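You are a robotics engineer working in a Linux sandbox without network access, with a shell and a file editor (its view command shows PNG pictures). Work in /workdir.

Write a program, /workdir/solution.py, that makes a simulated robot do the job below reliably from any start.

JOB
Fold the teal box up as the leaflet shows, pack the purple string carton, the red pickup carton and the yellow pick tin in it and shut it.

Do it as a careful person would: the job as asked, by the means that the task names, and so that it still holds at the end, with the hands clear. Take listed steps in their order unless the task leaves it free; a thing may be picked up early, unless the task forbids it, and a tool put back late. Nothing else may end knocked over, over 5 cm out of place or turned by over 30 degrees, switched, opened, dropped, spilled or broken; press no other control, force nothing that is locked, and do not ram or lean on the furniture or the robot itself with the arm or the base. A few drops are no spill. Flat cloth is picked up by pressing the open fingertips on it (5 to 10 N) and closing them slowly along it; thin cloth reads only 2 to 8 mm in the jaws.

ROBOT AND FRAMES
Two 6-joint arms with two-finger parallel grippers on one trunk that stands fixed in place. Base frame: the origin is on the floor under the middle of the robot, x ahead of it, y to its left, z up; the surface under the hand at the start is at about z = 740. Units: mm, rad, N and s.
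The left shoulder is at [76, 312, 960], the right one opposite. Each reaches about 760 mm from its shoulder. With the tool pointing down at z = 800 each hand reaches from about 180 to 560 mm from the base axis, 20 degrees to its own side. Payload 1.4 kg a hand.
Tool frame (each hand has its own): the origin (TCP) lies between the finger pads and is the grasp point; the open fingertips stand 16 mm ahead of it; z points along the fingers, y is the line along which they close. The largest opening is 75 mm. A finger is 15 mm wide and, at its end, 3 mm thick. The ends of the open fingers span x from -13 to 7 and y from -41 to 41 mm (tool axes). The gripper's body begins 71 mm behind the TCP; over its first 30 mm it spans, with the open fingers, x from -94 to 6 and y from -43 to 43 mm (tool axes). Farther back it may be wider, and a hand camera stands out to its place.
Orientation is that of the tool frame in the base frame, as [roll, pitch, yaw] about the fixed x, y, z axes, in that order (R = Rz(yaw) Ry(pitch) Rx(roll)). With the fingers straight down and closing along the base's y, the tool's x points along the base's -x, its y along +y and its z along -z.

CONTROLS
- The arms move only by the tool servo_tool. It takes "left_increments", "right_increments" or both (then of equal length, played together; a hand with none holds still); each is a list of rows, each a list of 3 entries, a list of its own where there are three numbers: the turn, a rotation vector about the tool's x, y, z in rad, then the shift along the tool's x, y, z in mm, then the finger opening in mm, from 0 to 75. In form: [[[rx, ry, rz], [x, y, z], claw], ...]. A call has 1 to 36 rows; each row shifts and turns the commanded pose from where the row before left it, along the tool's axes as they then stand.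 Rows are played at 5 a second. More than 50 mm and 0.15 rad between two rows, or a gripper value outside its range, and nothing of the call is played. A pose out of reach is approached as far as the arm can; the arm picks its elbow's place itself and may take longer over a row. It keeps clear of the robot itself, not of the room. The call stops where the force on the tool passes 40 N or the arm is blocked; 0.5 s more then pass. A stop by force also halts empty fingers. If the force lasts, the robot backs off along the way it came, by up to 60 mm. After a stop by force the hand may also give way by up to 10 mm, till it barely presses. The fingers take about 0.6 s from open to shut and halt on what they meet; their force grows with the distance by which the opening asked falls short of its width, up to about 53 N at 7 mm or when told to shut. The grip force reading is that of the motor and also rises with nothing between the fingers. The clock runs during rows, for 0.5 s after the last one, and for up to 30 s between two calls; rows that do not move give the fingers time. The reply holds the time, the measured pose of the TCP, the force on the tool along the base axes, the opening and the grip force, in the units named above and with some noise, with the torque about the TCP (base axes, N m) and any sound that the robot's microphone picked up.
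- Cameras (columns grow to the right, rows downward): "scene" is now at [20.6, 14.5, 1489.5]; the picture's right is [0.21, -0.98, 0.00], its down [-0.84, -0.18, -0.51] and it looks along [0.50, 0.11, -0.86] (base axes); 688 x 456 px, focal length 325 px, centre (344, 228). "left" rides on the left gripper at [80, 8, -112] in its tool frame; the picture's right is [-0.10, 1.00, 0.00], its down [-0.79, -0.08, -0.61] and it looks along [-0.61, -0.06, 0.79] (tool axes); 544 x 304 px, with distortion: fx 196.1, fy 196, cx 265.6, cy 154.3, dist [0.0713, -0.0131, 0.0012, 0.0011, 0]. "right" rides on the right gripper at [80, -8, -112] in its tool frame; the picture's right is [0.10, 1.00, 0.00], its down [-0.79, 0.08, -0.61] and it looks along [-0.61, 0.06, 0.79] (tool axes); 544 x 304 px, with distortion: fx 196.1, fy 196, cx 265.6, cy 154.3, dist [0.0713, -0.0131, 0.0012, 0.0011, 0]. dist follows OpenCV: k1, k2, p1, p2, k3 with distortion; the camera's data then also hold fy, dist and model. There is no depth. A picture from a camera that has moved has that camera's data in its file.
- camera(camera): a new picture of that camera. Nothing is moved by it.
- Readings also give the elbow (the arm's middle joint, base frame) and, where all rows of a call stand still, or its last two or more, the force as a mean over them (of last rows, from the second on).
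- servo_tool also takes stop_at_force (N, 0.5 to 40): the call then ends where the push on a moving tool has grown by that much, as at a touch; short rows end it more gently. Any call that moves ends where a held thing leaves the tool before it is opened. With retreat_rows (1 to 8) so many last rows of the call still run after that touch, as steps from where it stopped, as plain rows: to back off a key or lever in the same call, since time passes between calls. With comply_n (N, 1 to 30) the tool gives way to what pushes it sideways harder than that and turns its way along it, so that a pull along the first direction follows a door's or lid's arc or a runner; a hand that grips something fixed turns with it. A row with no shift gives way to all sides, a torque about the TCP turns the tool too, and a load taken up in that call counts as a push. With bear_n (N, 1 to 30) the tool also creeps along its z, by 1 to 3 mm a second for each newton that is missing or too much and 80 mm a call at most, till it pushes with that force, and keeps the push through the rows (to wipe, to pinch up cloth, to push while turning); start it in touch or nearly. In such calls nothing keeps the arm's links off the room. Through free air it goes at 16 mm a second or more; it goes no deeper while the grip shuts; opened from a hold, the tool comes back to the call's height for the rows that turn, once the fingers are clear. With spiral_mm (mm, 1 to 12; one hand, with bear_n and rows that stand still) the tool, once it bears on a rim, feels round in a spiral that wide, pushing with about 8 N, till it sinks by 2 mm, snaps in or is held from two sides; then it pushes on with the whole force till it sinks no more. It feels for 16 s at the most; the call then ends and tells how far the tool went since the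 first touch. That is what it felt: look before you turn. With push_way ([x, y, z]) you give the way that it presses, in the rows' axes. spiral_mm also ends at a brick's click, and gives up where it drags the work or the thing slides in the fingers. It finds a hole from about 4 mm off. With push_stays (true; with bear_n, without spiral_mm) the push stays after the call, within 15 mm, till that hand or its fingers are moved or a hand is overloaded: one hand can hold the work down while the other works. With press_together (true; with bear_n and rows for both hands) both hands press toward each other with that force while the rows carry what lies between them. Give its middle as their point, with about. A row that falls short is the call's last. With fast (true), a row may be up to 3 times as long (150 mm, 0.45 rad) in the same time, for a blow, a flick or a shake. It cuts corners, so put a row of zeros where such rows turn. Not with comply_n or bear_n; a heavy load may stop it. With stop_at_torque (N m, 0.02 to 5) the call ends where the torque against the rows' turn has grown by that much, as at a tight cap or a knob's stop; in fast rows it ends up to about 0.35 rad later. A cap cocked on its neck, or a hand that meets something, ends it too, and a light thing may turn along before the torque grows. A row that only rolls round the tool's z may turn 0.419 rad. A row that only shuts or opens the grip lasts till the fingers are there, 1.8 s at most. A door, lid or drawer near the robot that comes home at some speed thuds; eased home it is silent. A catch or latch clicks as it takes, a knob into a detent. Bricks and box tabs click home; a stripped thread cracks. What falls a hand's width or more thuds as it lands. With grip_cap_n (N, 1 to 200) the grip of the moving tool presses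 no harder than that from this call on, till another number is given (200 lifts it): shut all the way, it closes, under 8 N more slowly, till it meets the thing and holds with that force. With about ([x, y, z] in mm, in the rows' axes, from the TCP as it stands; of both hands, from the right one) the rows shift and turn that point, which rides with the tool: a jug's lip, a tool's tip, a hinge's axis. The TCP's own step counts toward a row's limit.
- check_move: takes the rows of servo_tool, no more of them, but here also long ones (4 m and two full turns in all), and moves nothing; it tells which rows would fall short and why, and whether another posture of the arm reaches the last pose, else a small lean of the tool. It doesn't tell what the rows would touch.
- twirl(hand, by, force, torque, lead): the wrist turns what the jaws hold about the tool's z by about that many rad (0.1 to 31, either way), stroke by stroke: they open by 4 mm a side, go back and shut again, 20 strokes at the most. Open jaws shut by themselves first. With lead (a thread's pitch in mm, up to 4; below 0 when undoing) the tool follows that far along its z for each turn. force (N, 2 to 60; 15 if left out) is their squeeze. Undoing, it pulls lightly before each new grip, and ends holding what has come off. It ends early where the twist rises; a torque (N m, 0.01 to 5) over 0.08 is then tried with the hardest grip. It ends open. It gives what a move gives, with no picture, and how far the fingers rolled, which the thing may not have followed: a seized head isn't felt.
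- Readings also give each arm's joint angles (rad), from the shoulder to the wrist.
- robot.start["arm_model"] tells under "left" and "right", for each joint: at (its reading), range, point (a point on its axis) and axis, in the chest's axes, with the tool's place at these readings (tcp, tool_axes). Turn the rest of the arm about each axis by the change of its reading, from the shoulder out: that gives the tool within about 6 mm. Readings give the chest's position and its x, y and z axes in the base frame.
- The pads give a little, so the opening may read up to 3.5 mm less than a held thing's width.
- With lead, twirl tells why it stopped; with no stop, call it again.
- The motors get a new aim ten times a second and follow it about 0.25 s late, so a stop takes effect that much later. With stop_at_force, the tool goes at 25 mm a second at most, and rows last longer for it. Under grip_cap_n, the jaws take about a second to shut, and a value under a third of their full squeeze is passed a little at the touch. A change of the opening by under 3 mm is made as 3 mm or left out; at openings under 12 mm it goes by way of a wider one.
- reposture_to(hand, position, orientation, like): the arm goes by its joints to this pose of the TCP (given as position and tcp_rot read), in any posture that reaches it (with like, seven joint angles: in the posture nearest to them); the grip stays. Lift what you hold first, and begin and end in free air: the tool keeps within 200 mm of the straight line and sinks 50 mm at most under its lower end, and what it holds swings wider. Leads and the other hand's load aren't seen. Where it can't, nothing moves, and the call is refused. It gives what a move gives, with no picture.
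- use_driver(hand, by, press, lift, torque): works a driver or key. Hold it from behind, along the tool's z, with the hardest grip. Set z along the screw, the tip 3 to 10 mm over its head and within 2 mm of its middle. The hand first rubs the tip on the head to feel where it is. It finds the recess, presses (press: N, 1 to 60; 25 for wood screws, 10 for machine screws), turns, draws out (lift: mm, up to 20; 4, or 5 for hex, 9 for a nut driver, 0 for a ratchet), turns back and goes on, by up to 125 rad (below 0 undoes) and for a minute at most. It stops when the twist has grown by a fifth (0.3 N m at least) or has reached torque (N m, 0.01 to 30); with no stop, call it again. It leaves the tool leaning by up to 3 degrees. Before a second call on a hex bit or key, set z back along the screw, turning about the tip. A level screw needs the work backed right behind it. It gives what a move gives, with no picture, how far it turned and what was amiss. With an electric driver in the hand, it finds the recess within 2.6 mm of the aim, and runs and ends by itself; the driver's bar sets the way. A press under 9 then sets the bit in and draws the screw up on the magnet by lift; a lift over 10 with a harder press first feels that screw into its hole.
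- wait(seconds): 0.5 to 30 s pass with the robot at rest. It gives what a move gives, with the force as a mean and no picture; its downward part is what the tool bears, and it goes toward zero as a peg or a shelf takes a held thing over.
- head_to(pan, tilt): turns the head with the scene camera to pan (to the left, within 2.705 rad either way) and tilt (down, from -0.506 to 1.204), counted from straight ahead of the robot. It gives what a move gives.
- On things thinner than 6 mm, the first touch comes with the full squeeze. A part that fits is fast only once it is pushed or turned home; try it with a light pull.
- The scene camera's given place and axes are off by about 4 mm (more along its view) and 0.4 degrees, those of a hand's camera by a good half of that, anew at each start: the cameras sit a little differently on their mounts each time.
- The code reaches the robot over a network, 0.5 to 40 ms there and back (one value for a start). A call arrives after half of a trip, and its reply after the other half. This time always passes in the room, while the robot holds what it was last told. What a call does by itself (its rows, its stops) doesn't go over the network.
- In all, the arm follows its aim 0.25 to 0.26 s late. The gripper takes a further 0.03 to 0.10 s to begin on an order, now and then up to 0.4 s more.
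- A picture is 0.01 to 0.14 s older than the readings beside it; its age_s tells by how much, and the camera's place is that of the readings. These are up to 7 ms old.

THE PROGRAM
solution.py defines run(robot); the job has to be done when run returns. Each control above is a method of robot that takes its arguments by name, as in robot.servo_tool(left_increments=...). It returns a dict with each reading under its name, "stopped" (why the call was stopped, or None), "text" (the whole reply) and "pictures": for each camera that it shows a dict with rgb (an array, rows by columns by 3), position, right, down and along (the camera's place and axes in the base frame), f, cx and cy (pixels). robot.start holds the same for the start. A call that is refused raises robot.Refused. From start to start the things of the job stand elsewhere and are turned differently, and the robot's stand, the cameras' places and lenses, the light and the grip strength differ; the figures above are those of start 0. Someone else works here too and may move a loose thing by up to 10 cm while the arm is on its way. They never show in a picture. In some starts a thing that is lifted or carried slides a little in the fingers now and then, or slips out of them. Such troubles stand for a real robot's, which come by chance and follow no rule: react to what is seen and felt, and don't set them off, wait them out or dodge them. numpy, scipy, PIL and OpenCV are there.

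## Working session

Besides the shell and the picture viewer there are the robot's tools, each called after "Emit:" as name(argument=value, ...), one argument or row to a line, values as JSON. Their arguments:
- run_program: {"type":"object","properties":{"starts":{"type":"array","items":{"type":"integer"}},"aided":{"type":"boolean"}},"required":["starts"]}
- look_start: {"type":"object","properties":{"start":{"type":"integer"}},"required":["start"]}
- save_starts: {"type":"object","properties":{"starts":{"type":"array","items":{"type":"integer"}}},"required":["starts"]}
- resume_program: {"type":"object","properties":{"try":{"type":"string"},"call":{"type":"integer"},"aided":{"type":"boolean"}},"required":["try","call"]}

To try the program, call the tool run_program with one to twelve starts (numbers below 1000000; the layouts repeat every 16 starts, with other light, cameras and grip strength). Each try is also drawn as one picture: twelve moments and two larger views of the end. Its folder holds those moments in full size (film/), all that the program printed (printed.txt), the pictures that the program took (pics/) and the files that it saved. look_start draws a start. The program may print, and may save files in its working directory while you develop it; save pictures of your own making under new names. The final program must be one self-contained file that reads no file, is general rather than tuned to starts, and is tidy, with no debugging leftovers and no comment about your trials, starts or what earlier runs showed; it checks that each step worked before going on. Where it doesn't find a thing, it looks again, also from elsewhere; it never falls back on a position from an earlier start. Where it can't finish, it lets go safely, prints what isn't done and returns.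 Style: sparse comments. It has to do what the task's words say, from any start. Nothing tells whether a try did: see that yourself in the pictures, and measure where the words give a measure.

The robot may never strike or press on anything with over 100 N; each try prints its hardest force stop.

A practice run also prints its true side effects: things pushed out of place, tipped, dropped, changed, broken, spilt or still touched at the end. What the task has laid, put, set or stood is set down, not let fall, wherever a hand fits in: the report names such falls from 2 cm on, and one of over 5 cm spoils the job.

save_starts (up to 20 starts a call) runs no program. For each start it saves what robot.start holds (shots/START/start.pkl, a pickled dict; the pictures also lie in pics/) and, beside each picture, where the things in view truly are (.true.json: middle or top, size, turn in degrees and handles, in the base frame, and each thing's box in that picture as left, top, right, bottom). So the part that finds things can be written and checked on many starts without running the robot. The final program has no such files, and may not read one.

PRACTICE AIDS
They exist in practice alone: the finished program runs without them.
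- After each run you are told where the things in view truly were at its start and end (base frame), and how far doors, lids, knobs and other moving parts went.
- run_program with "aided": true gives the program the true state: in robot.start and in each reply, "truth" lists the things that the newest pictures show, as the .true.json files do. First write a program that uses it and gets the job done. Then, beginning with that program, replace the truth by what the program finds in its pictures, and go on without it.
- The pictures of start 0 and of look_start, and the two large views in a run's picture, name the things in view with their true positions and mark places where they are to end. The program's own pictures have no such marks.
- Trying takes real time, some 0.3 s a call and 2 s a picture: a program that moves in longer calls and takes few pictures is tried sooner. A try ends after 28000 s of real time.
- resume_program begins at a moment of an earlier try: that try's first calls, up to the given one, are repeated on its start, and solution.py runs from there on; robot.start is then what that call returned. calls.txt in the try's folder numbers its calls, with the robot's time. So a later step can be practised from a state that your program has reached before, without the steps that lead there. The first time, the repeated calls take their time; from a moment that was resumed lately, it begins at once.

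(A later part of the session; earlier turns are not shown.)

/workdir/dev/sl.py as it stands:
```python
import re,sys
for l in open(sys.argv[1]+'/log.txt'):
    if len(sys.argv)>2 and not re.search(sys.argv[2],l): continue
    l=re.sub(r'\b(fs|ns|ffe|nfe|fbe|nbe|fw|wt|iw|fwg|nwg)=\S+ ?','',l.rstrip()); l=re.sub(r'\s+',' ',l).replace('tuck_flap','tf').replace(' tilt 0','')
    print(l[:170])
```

Emit:
resume_program(
  try="089_start96",
  call=333,
  aided=true,
)

```text
start 96: the program ran to its end; ended at 914 s after 29 calls; force stops 0; side effects: none; picture: runs/092_start96/film.png
truly, at the start (base frame, mm): teal box middle [500.0, -110.0, 741.0], turned 166.0 degrees; purple string carton middle [521.0, 194.0, 750.0], turned 102.0 degrees; teal box inside top [500.0, -112.0, 743.0], turned 166.0 degrees; red pickup carton middle [395.0, 247.0, 753.0], turned 86.0 degrees; yellow pick tin middle [615.0, 166.0, 749.0], turned 29.0 degrees; teal box right front ear middle [405.0, 35.0, 741.0], turned to -0.0 degrees (shut 90.0, open 0.0); teal box right side middle [376.0, -79.0, 741.0], turned to 0.0 degrees (shut 90.0, open 0.0); teal box right back ear middle [348.0, -193.0, 741.0], turned to 0.0 degrees (shut 90.0, open 0.0); teal box inner wall middle [543.0, 62.0, 741.0], turned to -0.0 degrees (shut 90.0, open 0.0); teal box right lid wing middle [329.0, -310.0, 741.0], turned to 0.0 degrees (shut 90.0, open 0.0); teal box wall top middle [536.0, 33.0, 741.0], turned to -0.0 degrees (shut 90.0, open 0.0); teal box front wall middle [529.0, 4.0, 741.0], turned to -0.0 degrees (shut 90.0, open 0.0); teal box back wall middle [472.0, -225.0, 741.0], turned to -0.0 degrees (shut 90.0, open 0.0); teal box lid middle [444.0, -335.0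, 741.0], turned to 0.0 degrees (shut 90.0, open 0.0); caddy middle [500.0, 440.0, 756.0], turned -90.0 degrees
truly, at the end (base frame, mm): caddy middle [500.0, 440.0, 756.0], turned -90.0 degrees
truly, parts that move: teal box right front ear turns from 90 (shut) to 0 (open) degrees: -0 at the start, -0 to -0 on the way, -0 at the end; teal box right side turns from 90 (shut) to 0 (open) degrees: 0 at the start, 0 to 89.9 on the way, 89.9 at the end; teal box right back ear turns from 90 (shut) to 0 (open) degrees: 0 at the start, 0 to 90 on the way, 90 at the end; teal box inner wall turns from 90 (shut) to 0 (open) degrees: -0 at the start, -0 to 92.1 on the way, 92.1 at the end; teal box right lid wing turns from 90 (shut) to 0 (open) degrees: 0 at the start, 0 to 90.3 on the way, 90.3 at the end; teal box wall top turns from 90 (shut) to 0 (open) degrees: -0 at the start, -0 to 88.8 on the way, 87.2 at the end; teal box front wall turns from 90 (shut) to 0 (open) degrees: -0 at the start, -0 to -0 on the way, -0 at the end; teal box back wall turns from 90 (shut) to 0 (open) degrees: -0 at the start, -0 to 90.5 on the way, 90.5 at the end
```

```bash
cd /workdir && ls runs | tail -8 && wc -l src/*.py && python3 dev/sl.py runs/092_start96 | tail -60
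```

```text
089_start94
089_start95
089_start96
089_start97
089_start98
089_start99
091_start96
092_start96
   242 src/a.py
   309 src/b.py
   200 src/c.py
   217 src/d.py
  1049 src/e.py
  2017 total
resume 5.014977567247972
STEP 25 shut the lid | call 32 clock 853.6 real 0
 860 begin l [-24.1 82.6 30.1] err [ 0.9 -5.6 0.1] F [-0.9 -0. -0.2] w 34.0
 862 hold_wall l [-24.5 83.6 29.4] err [ 0.4 -4.7 -0.6] F [-0.2 0.2 0.5] w 8.8
 spot [ 425. -130. -3.] -> [ 425. -115. -3.] 0.3s
 864 arrange l [-30.2 79. 29.2] err [ 2.3 -7.1 5.4] F [-3.5 3.1 3.4] w 8.8
 look #0 864s trust 0.81 [ 422.2 -124.3 -4.2] roll -0 | T[[ 427. -119. 741.] -4] bw=12 lid=11 flap=68 
 867 arrange l [-25.4 93.7 29.3] err [ -1.1 -12.4 5.4] F [-1.9 -2.6 4.1] w 8.8
 look #1 867s trust 0.81 [ 422.3 -121.1 -3.3] roll -0 | T[[ 427. -116. 741.] -3] bw=12 lid=11 flap=68 
 choose arrange worth 0.20 room 0.20
 872 begin r [ -17.6 -275.4 47.5] err [ 2.3 -1.4 -5.7] F [ 0.9 -2. -1.9] w 0.0
 876 tf r [-18.1 -79.9 188.1] err [ 1.8 1. -4.8] F [-3. 0.5 0. ] w 0.0
 877 tf l [-25.3 85.3 26.1] err [-0.3 -2.9 -3.9] F [-0.4 2.5 -0.7] w 29.9
 880 tf l [-26.3 91.9 25.7] err [-1.2 -1.5 -0.5] F [-2.2 2.3 2.3] w 0.0
 883 tf r [-13.2 -1.7 109.9] err [6.2 4.4 5.2] F [-2.7 -0.7 3.7] w 0.0
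 885 tf l [-26.5 133.5 89.2] err [-1.6 -4.7 -7. ] F [ 0.9 -0. -0.9] w 0.0
 look #2 885s trust 0.84 [ 422.8 -121.5 -3.1] roll -0 bw=90 lid=61 flap=68 | T[[ 428. -118. 741.] -3] bw=90 lid=60 flap=68 
 890 begin l [ 7.7 58.3 110.3] err [-2.1 -3.3 -2.5] F [ 1.4 -2.6 1.8] w 40.5
 893 tf r [ 14.1 -95.4 38.1] err [ 4. -1.3 0. ] F [-1.8 -0.7 2.4] w 0.0
 899 tf l [ 6.5 49.5 64.2] err [ 3.4 -13.9 10.9] F [-2.3 3.1 2.5] w 64.3
 899 tf r [ 13.9 -94.8 37. ] err [ 4.2 -2.6 -2. ] F [-0.7 -0.7 1.3] w 0.0
 900 press_lid l [ 6.7 51.1 59.1] err [ 2.8 -12.2 8.6] F [-0.9 1.9 1.9] w 70.0
 T[[ 429. -119. 741.] -4] bw=90 lid=87 flap=93 
 903 press_lid l [ 6.4 50.9 54. ] err [ 14.8 -16.7 34.6] F [-1.6 1. 10.3] w 70.0
 T[[ 429. -119. 741.] -4] bw=90 lid=92 flap=89 
 905 press_lid l [ 8.8 51.4 95.1] err [ -1.3 -3.7 -10. ] F [ 1.5 -2.7 -2.4] w 70.0
 T[[ 429. -119. 741.] -4] bw=90 lid=92 flap=89 
 906 tf r [ -2.3 -137.1 69.5] err [-0.5 1.5 -7.1] F [ 3.1 -1.3 -2.5] w 0.0
 look #6 914s trust 0.85 [ 424.5 -121.7 -3.7] roll -0 bw=86 lid=92 | T[[ 429. -119. 741.] -4] bw=90 lid=91 flap=88 
END 26 | call 61 clock 914.3 T[[ 429. -119. 741.] -4] bw=90 lid=91 flap=88 
```

```bash
cd /workdir && grep -n "def " src/e.py && cat mk.sh
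```

```text
5:def on_panel(box, panel, x, y, way, hand, opening=0, aside=0):
11:def on_side(box, side, angle, r, lean, opening=0, aside=0):
16:def on_wall(box, x, z, opening=0, up=0):
21:def from_front(box, elevation, lean=21):
26:def poke(box, panel, x, y, azimuth, elevation, off=1, opening=0):
32:def cradle(box, lid, flap, back=26, r=22, slack=0):
40:def on_lid(box, up=0, opening=56, sink=0, outer=90):
45:def backstop(box):
49:def rolled(box, angle, x):
53:def roll_of(box):
65:def twist(nudge):
70:def nudged(box, nudge, length, n=5):
80:def require(condition, otherwise):
86:    def __init__(self, robot):
93:    def survey(self):
113:    def calibrate(self, arm, count):
136:    def lay_out(self):
140:        def hold_room(box):
143:        def worth(y):
166:    def plan_nudge(self, goal):
183:    def nudge_options(self, nudge, way):
192:                def pose(box, off=3, z=0):
203:    def hold_options(self, box):
206:        def under(y, z, opening=OPEN):
217:    def take_hold(self):
238:    def take_hold_again(self):
252:    def confirm_hold(self, box):
266:    def look_aloft(self):
271:    def pin(self, box, y=-40):
275:    def check_grip(self, arm, layers=1):
278:    def hold_blank(self, elevation=50):
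288:    def hold_wall(self, arm, x, z):
300:    def let_go(self, arm):
309:    def box_room(self, way):
316:    def spot(self, home, options, arm, carry):
318:        def cost(place):
321:        def worth(place, price, best):
338:    def arrange(self, home, options, carry, arm=None):
356:    def bend(self, plan, seconds, angles):
372:    def side_options(self, side, carry, flat):
380:    def pinch_options(self, side, carry, box):
387:                def pose(t):
390:                def above(back, steeper):
399:    def lowered(self, side, box):
402:    def lowering(self, side, carry, box, r, lean):
408:    def first_fold(self, side, box, r, lean):
412:    def raise_side(self, side):
443:    def overbend_options(self, side, box):
447:                def pose(angle, opening=0, r=14):
454:    def set_side(self, side):
460:    def ear_options(self, ear, box):
467:                def pose(angle, opening=0, back=0):
476:    def fold_ear(self, ear):
484:    def front_wall_options(self, box):
489:    def front_wall_plan(self, box, hand):
493:        def lower_finger(y, z, elevation, opening, inward=0, down=0):
496:        def behind(angle, r, elevation, opening, force=0, off=0):
501:        def astride(bend, inward, down, z, off=0):
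509:        def deep(z, width, down=0, opening=None):
525:    def seating_plan(self, box, hand):
526:        def pose(z, opening=0):
531:    def seat_tabs(self, plan):
545:    def seat_tabs_again(self):
549:    def doubt_front_wall(self):
552:    def fold_front_wall(self):
586:    def lock_options(self, box):
596:    def lock_front_wall(self):
612:    def pitch_options(self, box):
618:    def break_back_wall(self):
632:    def back_wall_options(self, box):
635:            def pose(back, lid, r, elevation, off=3):
643:    def raise_back_wall(self):
656:    def wing_options(self, wing, box):
661:                def pose(angle, lid, opening=0, back=0):
669:    def fold_wing(self, wing):
675:    def flap_options(self, box):
680:                def pose(angle, t, opening=0, off=0):
689:    def fold_flap(self):
696:    def set_for_packing(self):
701:    def slot_options(self, box):
704:    def pack_options(self, name, place):
715:                    def pose(p, t, opening=0):
723:    def transfer(self, name, plan):
739:    def pack(self, name):
754:    def check_in(self, name):
772:    def crowding(self, balls):
781:    def is_handy(self, name, place):
785:    def lay_ready(self, name):
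809:    def drag(self, name, stance, spot):
824:    def examine(self, name):
844:    def hover_options(self, arm, point):
849:    def grasp_options(self, name, stance):
862:    def put_down_options(self, name, stance, grasp, spot):
875:    def drag_options(self, name, stance, spot):
880:        def worth(way):
894:    def shut_options(self, box):
901:            def lifting(back, lid, r, elevation, off=2, force=0):
912:    def tuck_plan(self, box, lifting):
918:    def tucking(self, box, extra):
926:    def shut(self):
940:    def tuck_flap(self):
969:    def press_lid(self):
982:    def steps(self):
1006:    def recover(self):
1025:    def attempt(self, what, step):
1040:def run(robot):
# sh mk.sh [LAST [PEEK]] builds the dev program; sh mk.sh final builds the real one
cd /workdir; cat src/a.py src/b.py src/c.py src/d.py src/e.py > solution.py
if [ "$1" != final ]; then cat dev/tail.py >> solution.py; echo "LAST, PEEK = ${1:-99}, '$2'.split()" >> solution.py; fi
python3 -c "import solution"
```

```bash
cd /workdir && sed -n 1,370p src/e.py
```

```text
# ---------------------------------------------------------------- poses at the box

def on_panel(box, panel, x, y, way, hand, opening=0, aside=0):
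    """Fingertips at a point of a panel, in its plane, pointing the given way; hand tells on which side the camera is."""
    Q = box.frame(panel)[1] @ Rz(way) @ np.array([[0, 0, 1], [hand, 0, 0], [0, hand, 0]])
    return tip(box.point(x, y, CARD / 2 + aside, panel), Q, opening)


def on_side(box, side, angle, r, lean, opening=0, aside=0):
    s = 1 if side == 'far side' else -1
    return on_panel(box.but({side: angle}), side, s * (101.5 + r), -20, 90 + s * (90 - lean), s, opening, aside)


def on_wall(box, x, z, opening=0, up=0):
    """Astride the folded front wall, from above; the left hand's place is at x < 0, where it has to lean more."""
    return altered(tip(box.point(x, 88.2, z), box.B @ Ry(-32 if x < 0 else -21) @ DOWN, opening), up)


def from_front(box, elevation, lean=21):
    """The left hand's turn for jaws that close across the front wall; the steeper it is, the more it leans sideways."""
    return box.B @ Rx(elevation - 90) @ Ry(-np.interp(elevation, (45, 88), (0, lean))) @ DOWN


def poke(box, panel, x, y, azimuth, elevation, off=1, opening=0):
    """Shut fingertips at the outer face of a panel."""
    Q = Rz(azimuth - 90) @ Rx(90 - elevation) @ DOWN if azimuth > 0 else Rz(azimuth + 90) @ Rx(elevation - 90) @ DOWN
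    return tip(box.point(x, y, -off, panel), box.B @ Q, opening)


def cradle(box, lid, flap, back=26, r=22, slack=0):
    """One fingertip on the lid and the other on the flap, so far from the crease between them."""
    bent = box.but({'back wall': 90, 'lid': lid, 'flap': flap})
    on_lid, on_flap = bent.point(10, back - 317, -slack, 'lid'), bent.point(10, -317 - r, -slack, 'flap')
    _, y, z = (on_lid - on_flap) @ box.B
    return tip(on_flap, from_front(box, min(88, np.degrees(np.arctan2(-y, z)))), np.hypot(y, z), 1)


def on_lid(box, up=0, opening=56, sink=0, outer=90):
    """One fingertip on the shut lid and one on the front wall, which keeps the lid from sinking in farther."""
    return tip(box.point(10, outer - opening, 58 + up - sink), from_front(box, 88 + sink, 21 + 1.5 * sink), opening, -1)


def backstop(box):
    return poke(box.but({'back wall': 90}), 'back wall', 10, -128, 75, 40)


def rolled(box, angle, x):
    return box.turned(box.point(x, 0, 0), rot(box.B[:, 1] * np.radians(angle)))


def roll_of(box):
    return -np.degrees(np.arcsin(box.B[2, 0]))


# The flat blank turns about the centre of its friction as it slides.
CENTRE, GYRATION = (0, -73), 180
# Place and direction of pushes at its edge, and of a drag on that centre.
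NUDGES = ([(s * x, y, -s, 0) for s in (1, -1) for x, y in ((153, 112), (155, -70), (142, -270))]
          + [(x, y, 0, -np.sign(y)) for x, y in ((126, 147.7), (-126, 147.7), (0, 203), (132, -147.7), (-132, -147.7))]
          + [(*CENTRE, 1, 0)])


def twist(nudge):
    x, y, u, v = nudge
    return V(u, v, np.degrees((x - CENTRE[0]) * v - (y - CENTRE[1]) * u) / GYRATION ** 2)


def nudged(box, nudge, length, n=5):
    u, v, turn = twist(nudge) * length / n
    way = [box]
    for _ in range(n):
        box = box.turned(box.point(*CENTRE), Rz(turn))
        box = box.but(o=box.o + box.B @ Rz(-turn / 2) @ V(u, v, 0))
        way.append(box)
    return way[1:]


def require(condition, otherwise):
    if not condition:
        raise Setback(otherwise)


class Job(Rig):
    def __init__(self, robot):
        super().__init__(robot)
        self.holding, self.skew, self.way_back = None, 0, None
        self.setbacks = self.setbacks_here = 0

    # ------------------------------------------------------------ getting ready

    def survey(self):
        for arm in self.arms:
            self.park(arm)
        for pan in (-0.1, -0.5, 0.3):
            self.take(self.robot.head_to(pan=pan, tilt=1.05))
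            view = self.view('scene')
            box = find_box(view, Box(np.zeros(3), np.eye(3)), range(-60, 61, 4))
            if trust([view], box) > 0.6:
                break
        else:
            raise Setback('the flat box is not to be seen')
        seen = fit([view], box.level(), spread_of(6, 6, 0.5, 1, 0))[0]
        self.box = seen.level()
        c, C = camera_pose(view.picture)
        view.pose = corrected(view.pose, seen, self.box)
        self.scene_error = C.T @ (view.pose[0] - c), C.T @ view.pose[1]
        self.near, self.leaflet = find_table(view, self.box)
        self.end = self.box.cloud()[:, 1].min()
        self.find_items(view)

    def calibrate(self, arm, count):
        """Learn the arm's errors from what its camera sees of the flat blank in varied postures."""
        box, known, rng = self.box, arm.sights, np.random.default_rng(self.setbacks + len(arm.sights))
        picture, rim, tried = self.robot.start['pictures'][arm.name], box.rim()[0][RIM_CUT], 0
        for _ in range(3000):
            p = box.point(*rng.uniform((-100, -200, 80), (80, 140, 170)))
            pose = p, Rz(arm.azimuth(p)) @ Ry(rng.uniform(-40, 15)) @ Rx(rng.uniform(-30, 30)) @ Rz(rng.uniform(-100, 100)) @ DOWN, 0
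            u = project(picture, (p + pose[1] @ arm.mount[0], pose[1] @ arm.mount[1]), rim)
            if ((u > 0) & (u < (544, 170))).all(1).mean() < 0.38 or self.room([{arm: [pose]}]) < ROOMY:
                continue
            self.travel(arm, pose, rest=3)
            view, tried = self.view(arm.name), tried + 1
            seen = sight(view, box)
            if seen:
                arm.learn(arm.sights + [(arm.posture_of(view.picture), *seen)])
            if len(arm.sights) == len(known) + count or tried == count + 4:
                break
        enough, sights, arm.sights = len(arm.sights) >= len(known) + count - 1, arm.sights, known
        self.park(arm)
        self.look()
        require(enough and np.linalg.norm((self.box.place - box.place) * (1, 1, 3)) < 4, 'the blank was not seen lying still')
        arm.sights = sights

    def lay_out(self):
        """Push the blank by its edges till its near side juts over the table's edge."""
        right, x = self.right, self.near + 124

        def hold_room(box):
            return self.room(self.choose(self.hold_options(box))[1])

        def worth(y):
            box = self.box.placed(x, y, 0)
            room = min(self.box_room([box]), self.box_room([box.placed(x, y - 30, 0)]), hold_room(box))
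            return min(room, 0.12) - 0.0008 * abs(y - self.box.o[1])
        for _ in range(12):
            goal = self.box.placed(x, max(self.box.o[1] + np.arange(-90, 91, 15), key=worth), 0)
            off = self.box.place - goal.place
            near = (abs(off + (3, 0, 0)) < (10, 16, 4.5)).all()
            if (abs(off) < (4, 8, 2)).all() or near and hold_room(self.box) > min(0.06, hold_room(goal) - 0.03):
                return
            way, (reach, press, push, end) = self.plan_nudge(goal)
            self.begin(reach)
            self.go(press, step=6)
            self.go(push, step=12)
            for _ in range(2):
                lag = (tip_of(end[right][0]) - tip_of(right.pose)) * (1, 1, 0)
                self.go({right: [(right.goal[0] + 0.9 * lag, *right.goal[1:])]})
            self.box = way[-1]
            self.go({right: [altered(right.pose, up=4), altered(right.pose, up=50)]}, rest=0)
            self.park(right)
            self.look()
        raise Setback('the blank does not go where it is pushed')

    def plan_nudge(self, goal):
        """Split the blank's way to the goal into pushes, and plan the longest that the hand can make."""
        box, weights = self.box, V(1 / 3, 1 / 8, 1 / 1.5)
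        turn = goal.place[2] - box.place[2]
        wanted = V(*((goal.point(*CENTRE) - box.point(*CENTRE)) @ box.B @ Rz(turn / 2))[:2], turn)
        for floor in (0.04, -0.03):
            nudges = list(NUDGES)
            while nudges:
                lengths = nnls(np.array([(*(twist(nudge) * weights), 0.015) for nudge in nudges]).T, V(*(wanted * weights), 0))[0]
                nudge, length = nudges.pop(lengths.argmax()), min(lengths.max(), 60)
                way = nudged(box, nudge, length)
                worth, plan = self.choose(self.nudge_options(nudge, way), floor=floor)
                gaps = np.array([(self.leaflet_gap(cloud), self.item_gap(cloud)) for cloud in (b.cloud() for b in [box] + way)])
                if plan and length > 3 and (gaps[1:] > np.minimum(0, gaps[0] - 2)).all():
                    return way, plan
        raise Setback('the blank cannot be pushed')

    def nudge_options(self, nudge, way):
        right, (x, y, u, v) = self.right, nudge
        reach = [box.point(x - off * u, y - off * v)[0] - self.near for box, off in ((self.box, 14), (way[-1], 0))]
        if min(reach) < 8 and max(reach) > -10:
            return
        drag = (x, y) == CENTRE
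        force = V(0, 0, -11 if drag else -2.5)
        for spin in ((90, -90) if u else (0,)):
            for lean in ((0, 15, 30, 40) if u <= 0 else (0, -15)):
                def pose(box, off=3, z=0):
                    Q = box.B @ Ry(-lean) @ Rz(spin) @ DOWN
                    p = box.point(x, y, z + CARD) if drag else box.point(x - off * u, y - off * v, z)
                    return tip(p - 7 * Q[:, 0] * bool(lean and v), Q)
                yield 0.001 * abs(lean - 10), [
                    {right: [pose(self.box, 12, 70), pose(self.box, 12, 12)]},
                    {right: [right.pushing(pose(self.box, 12), force)]},
                    {right: [right.pushing(pose(box), force) for box in [self.box] + way]}, {right: [pose(way[-1])]}]

    # ------------------------------------------------------------ holding and moving the box

    def hold_options(self, box):
        left, right = self.arms

        def under(y, z, opening=OPEN):
            return tip(box.point(-10, y, z), box.B @ Rx(-40) @ DOWN, opening, 1)
        for yaw in (20, 50, 90, 105):
            for lean in ((0, 8) if yaw < 90 else (0, 10, 18, 26)):
                press = [tip(box.point(-145, -30, z), box.B @ Ry(lean) @ Rz(yaw) @ DOWN) for z in (45, 15, -3.5)]
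                press[2] = right.pushing(press[2], V(0, 0, -3))
                yield 0.0005 * yaw + 0.002 * lean, [
                    {right: press[:2], left: [under(230, 110)]}, {right: press[2:]},
                    {left: [under(235, 50), under(212, 18), under(178, 2)]}, {right: press[1::-1]},
                    {left: [under(178 - 25 * t, 2, OPEN * (1 - t)) for t in shares(10)]}]

    def take_hold(self):
        """Tip the blank over the table's edge, so that the left hand gets a finger under the inner wall, and pinch that."""
        left, right = self.arms
        self.lay_out()
        reach, press, enter, release, pinch = self.choose(self.hold_options(self.box))[1]
        flat = self.box
        self.begin(reach)
        self.go(press, rest=2, step=2)
        for _ in range(4):
            self.box = max((flat.turned(V(self.near, 0, TABLE), Ry(-a)) for a in range(0, 36, 2)), key=partial(merit, [self.view('scene')]))
            if roll_of(self.box) < -15:
                break
            self.go({right: [altered(right.goal, up=-3)]}, rest=2, step=2)
        tipped, self.box = roll_of(self.box) < -13, flat
        require(tipped, 'the blank does not tip')
        self.go(enter, rest=2, step=8)
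        self.go({right: release[right][:1]}, rest=0, step=3)
        self.go(release, rest=0)
        self.go(pinch, rest=4)
        self.confirm_hold(flat.placed(*flat.point(0, -28)[:2], flat.place[2]))

    def take_hold_again(self):
        """Pin the base, and pinch the inner wall where it stands bent up from the table."""
        left, right = self.arms
        self.expect({'inner wall': (0, 18, 40)})
        self.look()
        box = self.box
        pin = self.pin(box)
        self.begin({right: pin[:2]}, rest=0)
        self.go({right: pin[2:]}, step=8)
        self.begin({left: [tip(box.point(-10, y, z), box.B @ Rx(-55) @ DOWN, 40, 1) for y, z in ((235, 60), (215, 3), (180, 3))]}, step=10)
        self.go({left: [tip(box.point(-10, 173, 14), box.B @ Rx(-40) @ DOWN)]}, rest=4, step=4)
        self.go({right: pin[1::-1]}, rest=0)
        self.confirm_hold(box)

    def confirm_hold(self, box):
        """Jaws that are wedged aslant on the inner wall shut flat once the hand nods into its plane."""
        left, home = self.left, self.left.goal
        self.box = box.but({'wall top': 11, 'inner wall': 30})
        self.park(self.right)
        self.check_grip(left)
        for height in (24, 32, 40):
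            if left.width > 4:
                self.go({left: [tip(V(*tip_of(home)[:2], TABLE + height), box.B @ Rx(-58) @ DOWN)]}, rest=3, step=10)
        self.go({left: [altered(home, up=TABLE + 12 - tip_of(home)[2])]}, rest=2, step=10)
        self.check_grip(left)
        self.holding, self.skew = 'inner wall', 0
        self.look()

    def look_aloft(self):
        """Measure the lifted blank, and how far it has twisted in the left hand's jaws."""
        self.look(lifted=True)
        self.skew = np.degrees(np.arcsin(self.box.B[:, 2] @ self.left.pose[1][:, 0]))

    def pin(self, box, y=-40):
        poses = [tip(box.point(22, y, z), box.B @ Rx(15) @ DOWN) for z in (100, 10, CARD)]
        return poses[:2] + [self.right.pushing(poses[2], V(0, 0, -14))]

    def check_grip(self, arm, layers=1):
        require(0.9 < arm.width < 11 if layers == 1 else 6 < arm.width < 12.5, f'the {arm.name} hand has missed the card')

    def hold_blank(self, elevation=50):
        """The left hand's pose on the inner wall for any pose of the box, to carry it or to pin it."""
        if self.holding != 'inner wall' or self.left.width < 0.9:
            self.let_go(self.left)
            self.take_hold_again()
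        x, y, z = (tip_of(self.left.pose) - self.box.o) @ self.box.B
        across = self.box.B.T @ self.left.pose[1][:, 0]
        Q = Rz(np.degrees(np.arctan2(-across[1], -across[0]))) @ Ry(self.skew) @ Rx(elevation - 90) @ DOWN
        return lambda box, press=0: self.left.pushing(tip(box.point(x, y, np.clip(z, 16, 30)), box.B @ Q), V(0, 0, -press))

    def hold_wall(self, arm, x, z):
        """Take the box by its front wall; return the hand's pose for any pose of the box."""
        if arm is self.right or self.holding != ('front wall', x, z) or arm.width < 6:
            if arm is self.left and self.holding:
                self.let_go(arm)
            self.begin({arm: [on_wall(self.box, x, 78, 34), on_wall(self.box, x, z, 34)]})
            self.go({arm: [on_wall(self.box, x, z)]}, rest=3)
            self.check_grip(arm, 2)
            if arm is self.left:
                self.holding = 'front wall', x, z
        return lambda box, press=0: on_wall(box, x, z, up=-press)

    def let_go(self, arm):
        if arm is self.left:
            self.holding = None
        wider = 0 if arm.width < 0.9 else OPEN if 'front wall' in self.doubts else 22
        pose = altered(arm.pose, up=1, opening=min(OPEN, arm.width + wider))
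        self.go({arm: [pose]}, rest=2, grip_cap_n=200)
        ways = [[{arm: [altered(pose, up, back)]}] for up, back in ((25, 85), (15, 60), (45, 45), (80, 0), (0, 55), (20, 15))]
        self.go(self.choose((0.03 * k, way) for k, way in enumerate(ways))[1][0], rest=0)

    def box_room(self, way):
        """The leeway of a box that slides this way: from the items, the leaflet, the trunk and the table's edges."""
        end = way[-1].cloud()
        clear = min((self.item_gap(box.cloud()) - 4) / 100 / t for box, t in zip(way, shares(len(way))))
        return min(ROOMY, clear, self.leaflet_gap(end) / 100, trunk_gap(end) / 100,
                   (end[:, 0].mean() - self.near + 5) / 300, (way[-1].point(0, -150)[1] - self.end) / 300)

    def spot(self, home, options, arm, carry):
        """The place near home where the next step has the most room, or None if the box may stay."""
        def cost(place):
            return abs(place - home) @ (0.0008, 0.0005, 0.003)

        def worth(place, price, best):
            way, floor = self.box.slid(place), best + price
            room = self.box_room(way) if ROOMY > floor else floor
            if room > floor:
                room = min(room, self.room([{arm: [carry(box) for box in way[2:]]}], floor=floor))
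            if room > floor:
                room = min(room, self.choose(options(way[-1]), {arm: carry(way[-1])} if arm is self.left else (), floor)[0])
            return room - price if room > floor else -9.0
        here = self.box.place
        best, choice = worth(here, cost(here) - 0.04, -9.0), None
        for steps in (product(range(-80, 81, 20), range(-150, 61, 30), range(-30, 31, 10)), product((-10, 0, 10), (-15, 0, 15), (-5, 0, 5))):
            for place in sorted(np.array(list(steps)) + (home if choice is None else choice), key=cost):
                value = worth(place, cost(place), best)
                if value > best:
                    best, choice = value, place
        return choice

    def arrange(self, home, options, carry, arm=None):
        """Slide the box to a good place for the next step, pin it there, and plan that step."""
        arm = arm or self.left
        place = self.spot(V(*home), options, arm, carry)
        if place is not None:
            if arm is self.left:
                self.park(self.right)
            for lead in (0, 1):
                way = [self.box] + self.box.slid(place + lead * (place - self.box.place))
                self.go({arm: [carry(box) for box in way] + [carry(way[-1]), carry(way[-1], 6)]}, rest=2, step=14)
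                self.box = self.box.placed(*place)
                self.look()
                if np.linalg.norm((place - self.box.place) * (1, 1, 2)) < 7:
                    break
        elif self.holding:
            self.go({arm: [carry(self.box, 6)]})
        return self.choose(options(self.box), {arm: arm.pose} if arm is self.left else ())[1]

    def bend(self, plan, seconds, angles):
        """Pinch a panel with the right hand, hold it bent beyond its angle till the crease has set, and let it back."""
        reach, pinch, fold, leave = plan
        self.begin(reach)
        self.expect({crease: (low, self.box.angles[crease], high) for crease, (low, _, high) in angles.items()})
        self.go(pinch, rest=3)
        self.check_grip(self.right)
        self.expect(angles)
        self.go(fold, rest=2)
        self.wait(seconds)
        self.check_grip(self.right)
        self.go(leave, rest=2)
        self.look('right', faith=12)

    # ------------------------------------------------------------ sides and ears
```

```bash
cd /workdir && sed -n 675,1049p src/e.py
```

```text
    def flap_options(self, box):
        right = self.right
        back, lid, start = box.angles['back wall'], box.angles['lid'], box.angles['flap'] + 5
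        for lean in (30, 15):
            for x in (10, 40):
                def pose(angle, t, opening=0, off=0):
                    sink = t * (back + lid - 15) / 2
                    bent = box.but({'back wall': back - sink, 'lid': lid - sink, 'flap': angle})
                    return altered(on_panel(bent, 'flap', x, -344, 90 - lean, 1, opening), back=off)
                yield 0.001 * (30 - lean), [
                    {right: [pose(start, 0, 65, 50), pose(start, 0, 65)]}, {right: [pose(start, 0)]},
                    {right: [pose(start + (120 - start) * t, t) for t in shares(10)]},
                    {right: [pose(96, 0.8), pose(72, 0.4), pose(70, 0.15), pose(70, 0.15, 50), pose(70, 0.15, 50, 45)]}]

    def fold_flap(self):
        plan = self.arrange((420, -140, -10), self.flap_options, self.hold_wall(self.left, -25, 17))
        self.bend(plan, 6, {'flap': (-10, 67, 90), 'back wall': (0, 8, 45), 'lid': (0, 20, 36)})
        require(self.box.angles['flap'] > 52, 'the flap springs back too far')

    # ------------------------------------------------------------ packing

    def set_for_packing(self):
        self.park(self.right)
        self.arrange((405, -120, -20), self.slot_options, self.hold_wall(self.left, -25, 17))
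        self.let_go(self.left)

    def slot_options(self, box):
        yield 0, [{self.left: [tip(box.point(*slot, z), box.B @ Ry(-30 if slot[0] > 0 else -35) @ DOWN, 60) for _, slot in ITEMS.values() for z in (10, 78)]}]

    def pack_options(self, name, place):
        left, box, (length, width, _, _), slot = self.left, self.box, *ITEMS[name]
        azimuth, heading, source = left.azimuth(place), box.place[2], V(*place[:2], TABLE + 7)
        top = source - 25 * Rz(azimuth)[:, 0] + V(0, 0, 72)
        for turn, size in ((0, width), (180, width), (90, length), (270, length))[:4 if length < OPEN - 10 else 2]:
            yaw, wide = azimuth + (place[2] + turn - azimuth + 180) % 360 - 180, min(OPEN, size + 22)
            for lean in ((30, 25) if slot[0] > 0 else (30, 25, 35, 40, 45)):
                # The more the fingers lean, the farther they have to stay from the near side.
                target = box.point(max(slot[0], lean - 88), slot[1], CARD + 7)
                over = target + V(0, 0, 68)
                for roll in (0, -10, 10, -20, 20):
                    def pose(p, t, opening=0):
                        return tip(p, Rz(yaw + (heading - yaw) * t) @ Rx(roll * (1 - t)) @ Ry(-lean) @ DOWN, opening)
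                    yield 0.004 * abs(lean - 28) + 0.008 * abs(roll) + 0.05 * (size == length), [
                        {left: [pose(top - V(0, 0, 10), 0, wide), pose(source + V(0, 0, 28), 0, wide), pose(source, 0, wide)]},
                        {left: [pose(source + V(0, 0, 28), 0)] + [pose(top + (over - top) * t, t) for t in np.linspace(0, 1, 5)]},
                        {left: [pose(target + V(0, 0, 25), 1), pose(target, 1)]},
                        {left: [pose(target, 1, size + 10), pose(over, 1, size + 10)]}]

    def transfer(self, name, plan):
        """Grasp an item, carry it and set it down."""
        left, (reach, carry, lower, leave) = self.left, plan
        size = leave[left][0][2] - 10
        self.begin(reach, rest=2, step=20)
        self.go({left: [altered(left.goal, opening=0)]}, rest=4, grip_cap_n=20)
        require(size - 6 < left.width < size + 5, f'the {name} is not in the jaws')
        self.way_back = [altered(pose, opening=0) for pose in reach[left]]
        for move, step in ((carry, 30), (lower, 15)):
            self.go(move, 2, step, despite=())
            require(left.width > size - 6, f'the {name} has slipped out')
        self.way_back = None
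        self.go({left: leave[left][:1]}, rest=3, grip_cap_n=200)
        self.go(leave, rest=0)
        self.park(left)

    def pack(self, name):
        if self.setbacks_here > 2 and self.check_in(name):
            return
        left, place = self.left, self.lay_ready(name)
        for other in list(ITEMS)[:list(ITEMS).index(name)] if self.setbacks_here else ():
            if not self.check_in(other):
                self.pack(other)
                place = self.lay_ready(name)
        self.items.pop(name, None)
        self.travel(left, self.choose(self.pack_options(name, place))[1][0][left][0], rest=3)
        seen = find_item(self.view('left'), name, around(place, 90), box=self.box)
        require(seen is not None and np.linalg.norm(seen[:2] - place[:2]) < 20, f'the {name} is not where it was')
        self.transfer(name, self.choose(self.pack_options(name, seen))[1])
        require(self.check_in(name), f'the {name} does not lie well inside')

    def check_in(self, name):
        """Whether the item lies flat in the box, clear of the other slots and of where the wings and the flap go."""
        self.packed.pop(name, None)
        view = self.look()[0]
        self.items.pop(name, None)
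        others = {other: self.packed.get(other, V(*slot, 0)) for other, (_, slot) in ITEMS.items() if other != name}
        for closely in (False, True):
            place = place_of(name, self.examine(name)) if closely else find_item(view, name, around(self.box.o, 150), TABLE + CARD, self.box)
            if place is not None:
                place = (place - self.box.place) @ self.box.B
                bulk = bulk_of(name, lying(name, place, CARD))
                if (abs(bulk[:, :2] + (0, 8)) < (95, 80)).all() and all(gap_to(k, lying(k, p, CARD), bulk) > 2 for k, p in others.items()):
                    self.packed[name] = place
                    return True
        return False

    # ------------------------------------------------------------ items that lie badly

    def crowding(self, balls):
        """How far the balls are from the box and the items, and the big ones from the table."""
        box = self.box
        local = np.c_[(balls[:, :3] - box.o) @ box.B, balls[:, 3]]
        walls = np.maximum(distance(abs(local[:, :3]) - (103, 93, 57)), -distance(abs(local[:, :3] + (0, 2.5, 0)) - (100, 84, 1000)))
        lid, table = box.cloud(), np.where(balls[:, 3] > 15, local[:, 2], 1000)
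        return min((np.minimum(walls, table) - balls[:, 3]).min(), gap(balls, lid[(lid[:, :3] - box.o) @ box.B[:, 1] < -140]), self.item_gap(balls),
                   *(gap_to(name, lying(name, place, CARD), local) for name, place in self.packed.items()))

    def is_handy(self, name, place):
        return (place is not None and gap(bulk_of(name, lying(name, place)), self.box.cloud()) > 22
                and self.room(self.choose(self.pack_options(name, place))[1]) > 0)

    def lay_ready(self, name):
        """Have the item lie flat on the table where it is easy to grasp, and return its place."""
        left, drags = self.left, 0
        for turn in range(7):
            self.park(left)
            view = self.look()[0]
            self.items.pop(name, None)
            if self.choose(self.slot_options(self.box))[0] < -0.02:
                self.set_for_packing()
                continue
            place = find_item(view, name, self.table, box=self.box)
            if self.is_handy(name, place) and (turn or self.setbacks_here < 2):
                return place
            stance, spot = self.examine(name), bare_spot(view, self.near)
            if self.is_handy(name, place_of(name, stance)):
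                return place_of(name, stance)
            worth, (reach, release) = self.choose(self.grasp_options(name, stance))
            if worth > 0.02 - 0.05 * drags:
                self.transfer(name, [reach, *self.choose(self.put_down_options(name, stance, release[left][0], spot))[1]])
            else:
                self.drag(name, stance, spot)
                drags += 1
        raise Setback(f'the {name} cannot be laid ready')

    def drag(self, name, stance, spot):
        right, pin = self.right, self.pin(self.box, -118)
        pinned = (abs((stance[0] - self.box.o) @ self.box.B) < 110).all()
        reach, stroke, leave = self.choose(self.drag_options(name, stance, spot), {right: pin[1]} if pinned else ())[1]
        if pinned:
            self.begin({right: pin[:2]}, rest=0, step=15)
            self.go({right: pin[2:]}, step=6)
            self.expect({'back wall': (0, 3, 14)})
        self.begin(reach, step=15)
        self.go(stroke, step=8)
        self.go(leave, rest=0)
        if pinned:
            self.go({right: pin[1::-1]}, rest=0)
            self.park(right)

    def examine(self, name):
        """The item's stance, from what all the cameras see of it."""
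        for pan in (-0.1, 0.3, -0.5):
            self.take(self.robot.head_to(pan=pan, tilt=1.05))
            views = [self.view('scene')]
            middle = glimpse(views[0], name, self.table)
            if middle is not None:
                break
        self.take(self.robot.head_to(pan=-0.1, tilt=1.05))
        middle = self.box.point(0, 0, 20) if middle is None else middle
        for arm, other in (self.arms[::-1], self.arms):
            worth, plan = self.choose(self.hover_options(arm, middle), {other: other.pose})
            if worth > -0.12:
                self.travel(arm, plan[0][arm][0], rest=3)
                views.append(self.view(arm.name))
                self.park(arm)
        stance = find_stance(views, name, middle, self.box)
        require(stance, f'the {name} is not to be seen')
        return stance

    def hover_options(self, arm, point):
        for lean, yaw in product((0, 12, 25, 38, 50), (-70, -45, -20, 5)):
            pose = altered(tip(point, Rz(arm.azimuth(point) + (yaw + 15 * self.setbacks_here) * arm.side) @ Ry(-lean) @ DOWN, OPEN), back=110)
            yield 0.003 * lean + 0.001 * abs(yaw + 45) + 0.01 * max(0, 25 - self.crowding(arm.swept([pose]))), [{arm: [pose]}]

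    def grasp_options(self, name, stance):
        left, (c, R) = self.left, stance
        for size, across in zip(np.tile(size_of(name), 2), [*R.T, *-R.T]):
            if size < OPEN - 10 and abs(across[2]) < 0.72:
                down = (across * across[2] - V(0, 0, 1)) / np.sqrt(1 - across[2] ** 2)
                frame = np.c_[np.cross(across, down), across, down]
                for lean, spare, shift in product((30, 15, 45), (20, 9), (0, -12, 12)):
                    wide = min(OPEN, size + spare)
                    depth = min(6, (TABLE + CARD + 6 + wide / 2 * abs(across[2]) - c[2] - shift * frame[2, 0]) / down[2])
                    way = [tip(c + frame @ V(shift, 0, depth - back), frame @ Ry(-lean), wide) for back in (80, 50, 35, 20, 10, 0)]
                    cost = 0.02 * max(0, 3 - self.crowding(left.swept(way))) + 0.002 * abs(lean - 30) + 0.003 * abs(shift) + 0.004 * (20 - spare)
                    yield cost + 0.04 * (size != size_of(name)[1]), [{left: way}, {left: [altered(way[-1], opening=size + 10)]}]

    def put_down_options(self, name, stance, grasp, spot):
        """Set a grasped item on the table as level as the hand can; from 45 degrees it settles flat by itself."""
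        left, (p, Q, opening) = self.left, grasp
        held, up = (np.vstack([corners_of(name, stance), tip_of(grasp, 1), tip_of(grasp, -1)]) - p) @ Q, Q.T @ stance[1][:, 2]
        lifted = p + V(0, 0, 75), Q, 0
        for roll, lean, yaw in product((0, -45, 45), range(0, 61, 10), (0, -40, 40, -80, 80)):
            T = Rz(left.azimuth(spot) + yaw) @ Rx(roll) @ Ry(-lean) @ DOWN
            end = spot - V(0, 0, (held @ T[2]).min()), T, 0
            tilt = np.degrees(np.arccos(min(1, abs(T[2] @ up))))
            yield 0.008 * tilt + 0.001 * abs(yaw) + 0.02 * max(0, 3 - self.crowding(left.swept([end]))), [
                {left: [(p + V(0, 0, 30), Q, 0)] + [blend(lifted, altered(end, up=80), t) for t in np.linspace(0, 1, 5)]},
                {left: [altered(end, up=25), end]}, {left: [altered(end, up, back, opening) for up, back in ((0, 0), (3, 45), (45, 55))]}]

    def drag_options(self, name, stance, spot):
        """Press a fingertip on the item and draw it to where it has more room."""
        left, (c, R), bulk = self.left, stance, bulk_of(name, stance)
        top, touching = c + V(0, 0, (size_of(name) / 2 / (abs(R[2]) + 1e-6)).min()), min(0, self.crowding(bulk))

        def worth(way):
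            gaps = [self.crowding(bulk + V(*way * t, 0)) for t in shares(5)]
            return min(gaps[-1], 30) + 20 * min(0, min(gaps) - touching + 1) - 0.1 * np.linalg.norm(c + way - spot)
        way = max((length * way for way in WAYS for length in (20, 35, 60, 100)), key=worth)
        for lean, spin in product((10, 20, 30, 45, 56, 64), (0, 90, -90)):
            Q = Rz(left.azimuth(c)) @ Ry(-lean) @ Rz(spin) @ DOWN
            stroke = [tip(top + way * t, Q) for t in (0, 0.2, 0.6, 1)]
            pulls = [V(0, 0, -3.5) + pull * way / np.linalg.norm(way) for pull in (0, 2.5, 3, 3)]
            yield 0.001 * lean + 0.01 * max(0, 3 - self.crowding(left.swept(stroke))), [
                {left: [altered(stroke[0], up) for up in (60, 10)]}, {left: list(map(left.pushing, stroke, pulls))},
                {left: [altered(stroke[-1], up) for up in (3, 60)]}]

    # ------------------------------------------------------------ shutting

    def shut_options(self, box):
        left, right = self.arms
        start, low = box.angles['back wall'], box.angles['lid']
        # A lid that has been down before is pushed near its crease, or its wings land on the ears.
        r, force, held = (283, 0, 90) if low < 36 else (168, 4, max(start, 105 - low))
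        buffer = left.pushing(poke(box, 'front wall', -25, 116, -90, 42, 0), box.B @ V(0, -0.6 * force, 0))
        for azimuth in (50, 62, 40):
            def lifting(back, lid, r, elevation, off=2, force=0):
                pose = poke(box.but({'back wall': back, 'lid': lid}), 'lid', -20, -r, azimuth, elevation, off)
                return right.pushing(pose, box.B @ V(0, 1, -0.3) * force)
            over = [lifting(90, low + (62 - low) * t, r + (243 - r) * t, 25 + 22 * t, force=force * (1 - t)) for t in np.linspace(0, 1, 5)]
            yield 0.001 * abs(azimuth - 50), [
                {right: [lifting(start, low, r + 67, 20, 20), lifting(start, low, r - 3, 20, 16)]},
                {right: [lifting(start + (held - start) * t, low, r, 20 + 5 * t) for t in np.linspace(0, 1, 7)]},
                {left: [on_wall(box, -25, 30, 30)]},
                {left: [on_wall(box, -25, 74, 30), altered(buffer, up=50, back=45, opening=30), altered(buffer, back=25), buffer]},
                {right: over}, {left: [altered(buffer, up=30, back=60)]}, *self.tuck_plan(box, over[-1])]

    def tuck_plan(self, box, lifting):
        left, right = self.arms
        return [{left: [altered(cradle(box, 60, 68, slack=8), back=45), cradle(box, 62, 68, slack=5), cradle(box, 66, 73)]},
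                {right: [altered(lifting, back=50), altered(backstop(box), back=70), backstop(box)]},
                self.tucking(box, 0), {right: [backstop(box), altered(backstop(box), back=60)]}]

    def tucking(self, box, extra):
        """Bend the flap in while the lid is still high, and open the jaws once its edge is down behind the wall."""
        way = ((63, 71, 31, 0), (64, 90, 32, 3), (65, 110, 32, 5.5), (71, 110, 32, 5.5), (76, 108, 31, 5.5), (80, 104, 27, 5))
        poses = [(cradle(box, lid, flap, 48, r), V(0, -force * (1 + extra), (60 - lid) / 10)) for lid, flap, r, force in way]
        poses.append((on_lid(box, 8, 64, outer=97), V(0, -1, -3)))
        return {self.left: [self.left.pushing(pose, box.B @ force) for pose, force in poses],
                self.right: [self.right.pushing(backstop(box), box.B @ V(0, -0.7 * force[1], 0)) for _, force in poses]}

    def shut(self):
        if self.box.angles['back wall'] + self.box.angles['lid'] < 150:
            self.tuck_flap()
        else:
            self.travel(self.left, on_lid(self.box, 60))
            self.press_lid()
        for arm in self.arms:
            self.park(arm)
        self.expect(LID_DOWN)
        view, place = self.look()[0], self.box.place
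        self.expect(FLAP_BENT)
        require(self.box.angles['back wall'] + self.box.angles['lid'] > 176, 'the lid stands ajar')
        require(all(find_item(view, name, around(place, 110)) is None for name in ITEMS), 'the lid does not cover the items')

    def tuck_flap(self):
        if self.box.angles['flap'] < 50:
            self.fold_flap()
        reach, lift, release, brace, over, away, *_ = self.arrange((425, -130, -3), self.shut_options, self.hold_wall(self.left, -25, 30))
        self.begin(reach)
        self.expect(LID_DOWN)
        self.go(lift)
        self.holding = None
        self.go(release, rest=3)
        self.go(brace)
        self.go(over, step=20)
        self.go(away, rest=2)
        self.expect({'back wall': (84, 90, 93), 'lid': (48, 60, 75), **FLAP_BENT})
        self.look(faith=6)
        self.expect(LID_DOWN)
        require(self.box.angles['flap'] >= 50, 'the flap has sprung back')
        self.box = self.box.but({'lid': 60})
        touch, back_up, _, leave = self.tuck_plan(self.box, over[self.right][-1])
        self.begin(touch, rest=2)
        self.go(back_up, rest=2)
        for extra in (0, 0.2, 0.4):
            self.bear(self.tucking(self.box, extra), rest=2, step=6)
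            if self.press_lid():
                break
        else:
            raise Setback('the flap has not gone in')
        self.box = self.box.but({'lid': 90, 'flap': 88})
        self.go(leave, rest=0)

    def press_lid(self):
        """Press the lid home, and tell whether it went down. A finger left on the flap would wedge it, so the jaws make up for the arm's lag."""
        left, box = self.left, self.box
        opening = np.clip(87.5 - (tip_of(left.pose, -1) - box.o) @ box.B[:, 1], 56, OPEN)
        home = on_lid(box, 0, opening, sink=4.5)
        self.bear({left: [left.pushing(on_lid(box, 7, opening, outer=94), V(0, 0, -3))]}, rest=3, step=10)
        self.bear({left: [left.pushing(home, V(0, 0, -force)) for force in (3, 8 + 2 * self.setbacks_here)]}, rest=5, step=5)
        down = tip_of(left.pose, -1)[2] < TABLE + 70
        self.go({left: [home, altered(home, up=50)]}, rest=0, step=15)
        return down

    # ------------------------------------------------------------ the whole job

    def steps(self):
        yield 'find the box', self.survey
        yield 'calibrate the right arm', partial(self.calibrate, self.right, 6)
        yield 'lay the blank out', self.lay_out
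        yield 'calibrate the right arm', partial(self.calibrate, self.right, 3)
        yield 'calibrate the left arm', partial(self.calibrate, self.left, 8)
        yield 'take hold of the blank', self.take_hold
        for side in ('near side', 'far side'):
            yield f'raise the {side}', partial(self.raise_side, side)
            yield f'set the {side} upright', partial(self.set_side, side)
        for ear in ('near front ear', 'far front ear', 'far back ear', 'near back ear'):
            yield f'fold the {ear} in', partial(self.fold_ear, ear)
        yield 'fold the front wall', self.fold_front_wall
        yield 'lock the front wall', self.lock_front_wall
        yield 'bend the back wall', self.break_back_wall
        yield 'raise the back wall', self.raise_back_wall
        for wing in ('far wing', 'near wing'):
            yield f'fold the {wing} in', partial(self.fold_wing, wing)
        yield 'fold the flap in', self.fold_flap
        yield 'set the box ready', self.set_for_packing
        for name in ITEMS:
            yield f'pack the {name}', partial(self.pack, name)
        yield 'shut the lid', self.shut

    def recover(self):
        """Put back what is carried, take the hands off, but for a sound hold on the box, and look afresh."""
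        left, way_back, self.way_back = self.left, self.way_back, None
        if way_back:
            self.go({left: [altered(left.pose, up=3, opening=0)]}, rest=5)
        if way_back and left.width > 12:
            self.go({left: [altered(left.pose, up=way_back[0][0][2] + 10 - left.pose[0][2], opening=0)] + way_back}, rest=2, step=20)
        for arm in (self.right, self.left):
            if not arm.parked and (arm is self.right or not self.holding or arm.width < 0.9 or arm.astray):
                self.let_go(arm)
            if arm is self.right or not self.holding:
                self.park(arm)
        if self.box:
            if self.holding == 'inner wall':
                self.look_aloft()
                self.go({self.left: [self.hold_blank()(self.box.level(), 6)]}, rest=2, step=12)
            self.box = self.box.level()
            self.look()

    def attempt(self, what, step):
        """Try a step a few times; return what went wrong last, or None if it worked."""
        trouble = None
        for self.setbacks_here in range(5):
            try:
                if trouble:
                    self.recover()
                return step()
            except (Setback, self.robot.Refused) as setback:
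                trouble = str(setback)
                self.setbacks += 1
                print(f'Setback while trying to {what}: {trouble}.')
        return trouble


def run(robot):
    job = Job(robot)
    steps = list(job.steps())
    for k, (what, step) in enumerate(steps):
        if job.attempt(what, step):
            job.holding = None
            job.attempt('let go', job.recover)
            print('Not done:', '; '.join(what for what, _ in steps[k:]))
            return
    print('The box is folded, packed and shut.')
```

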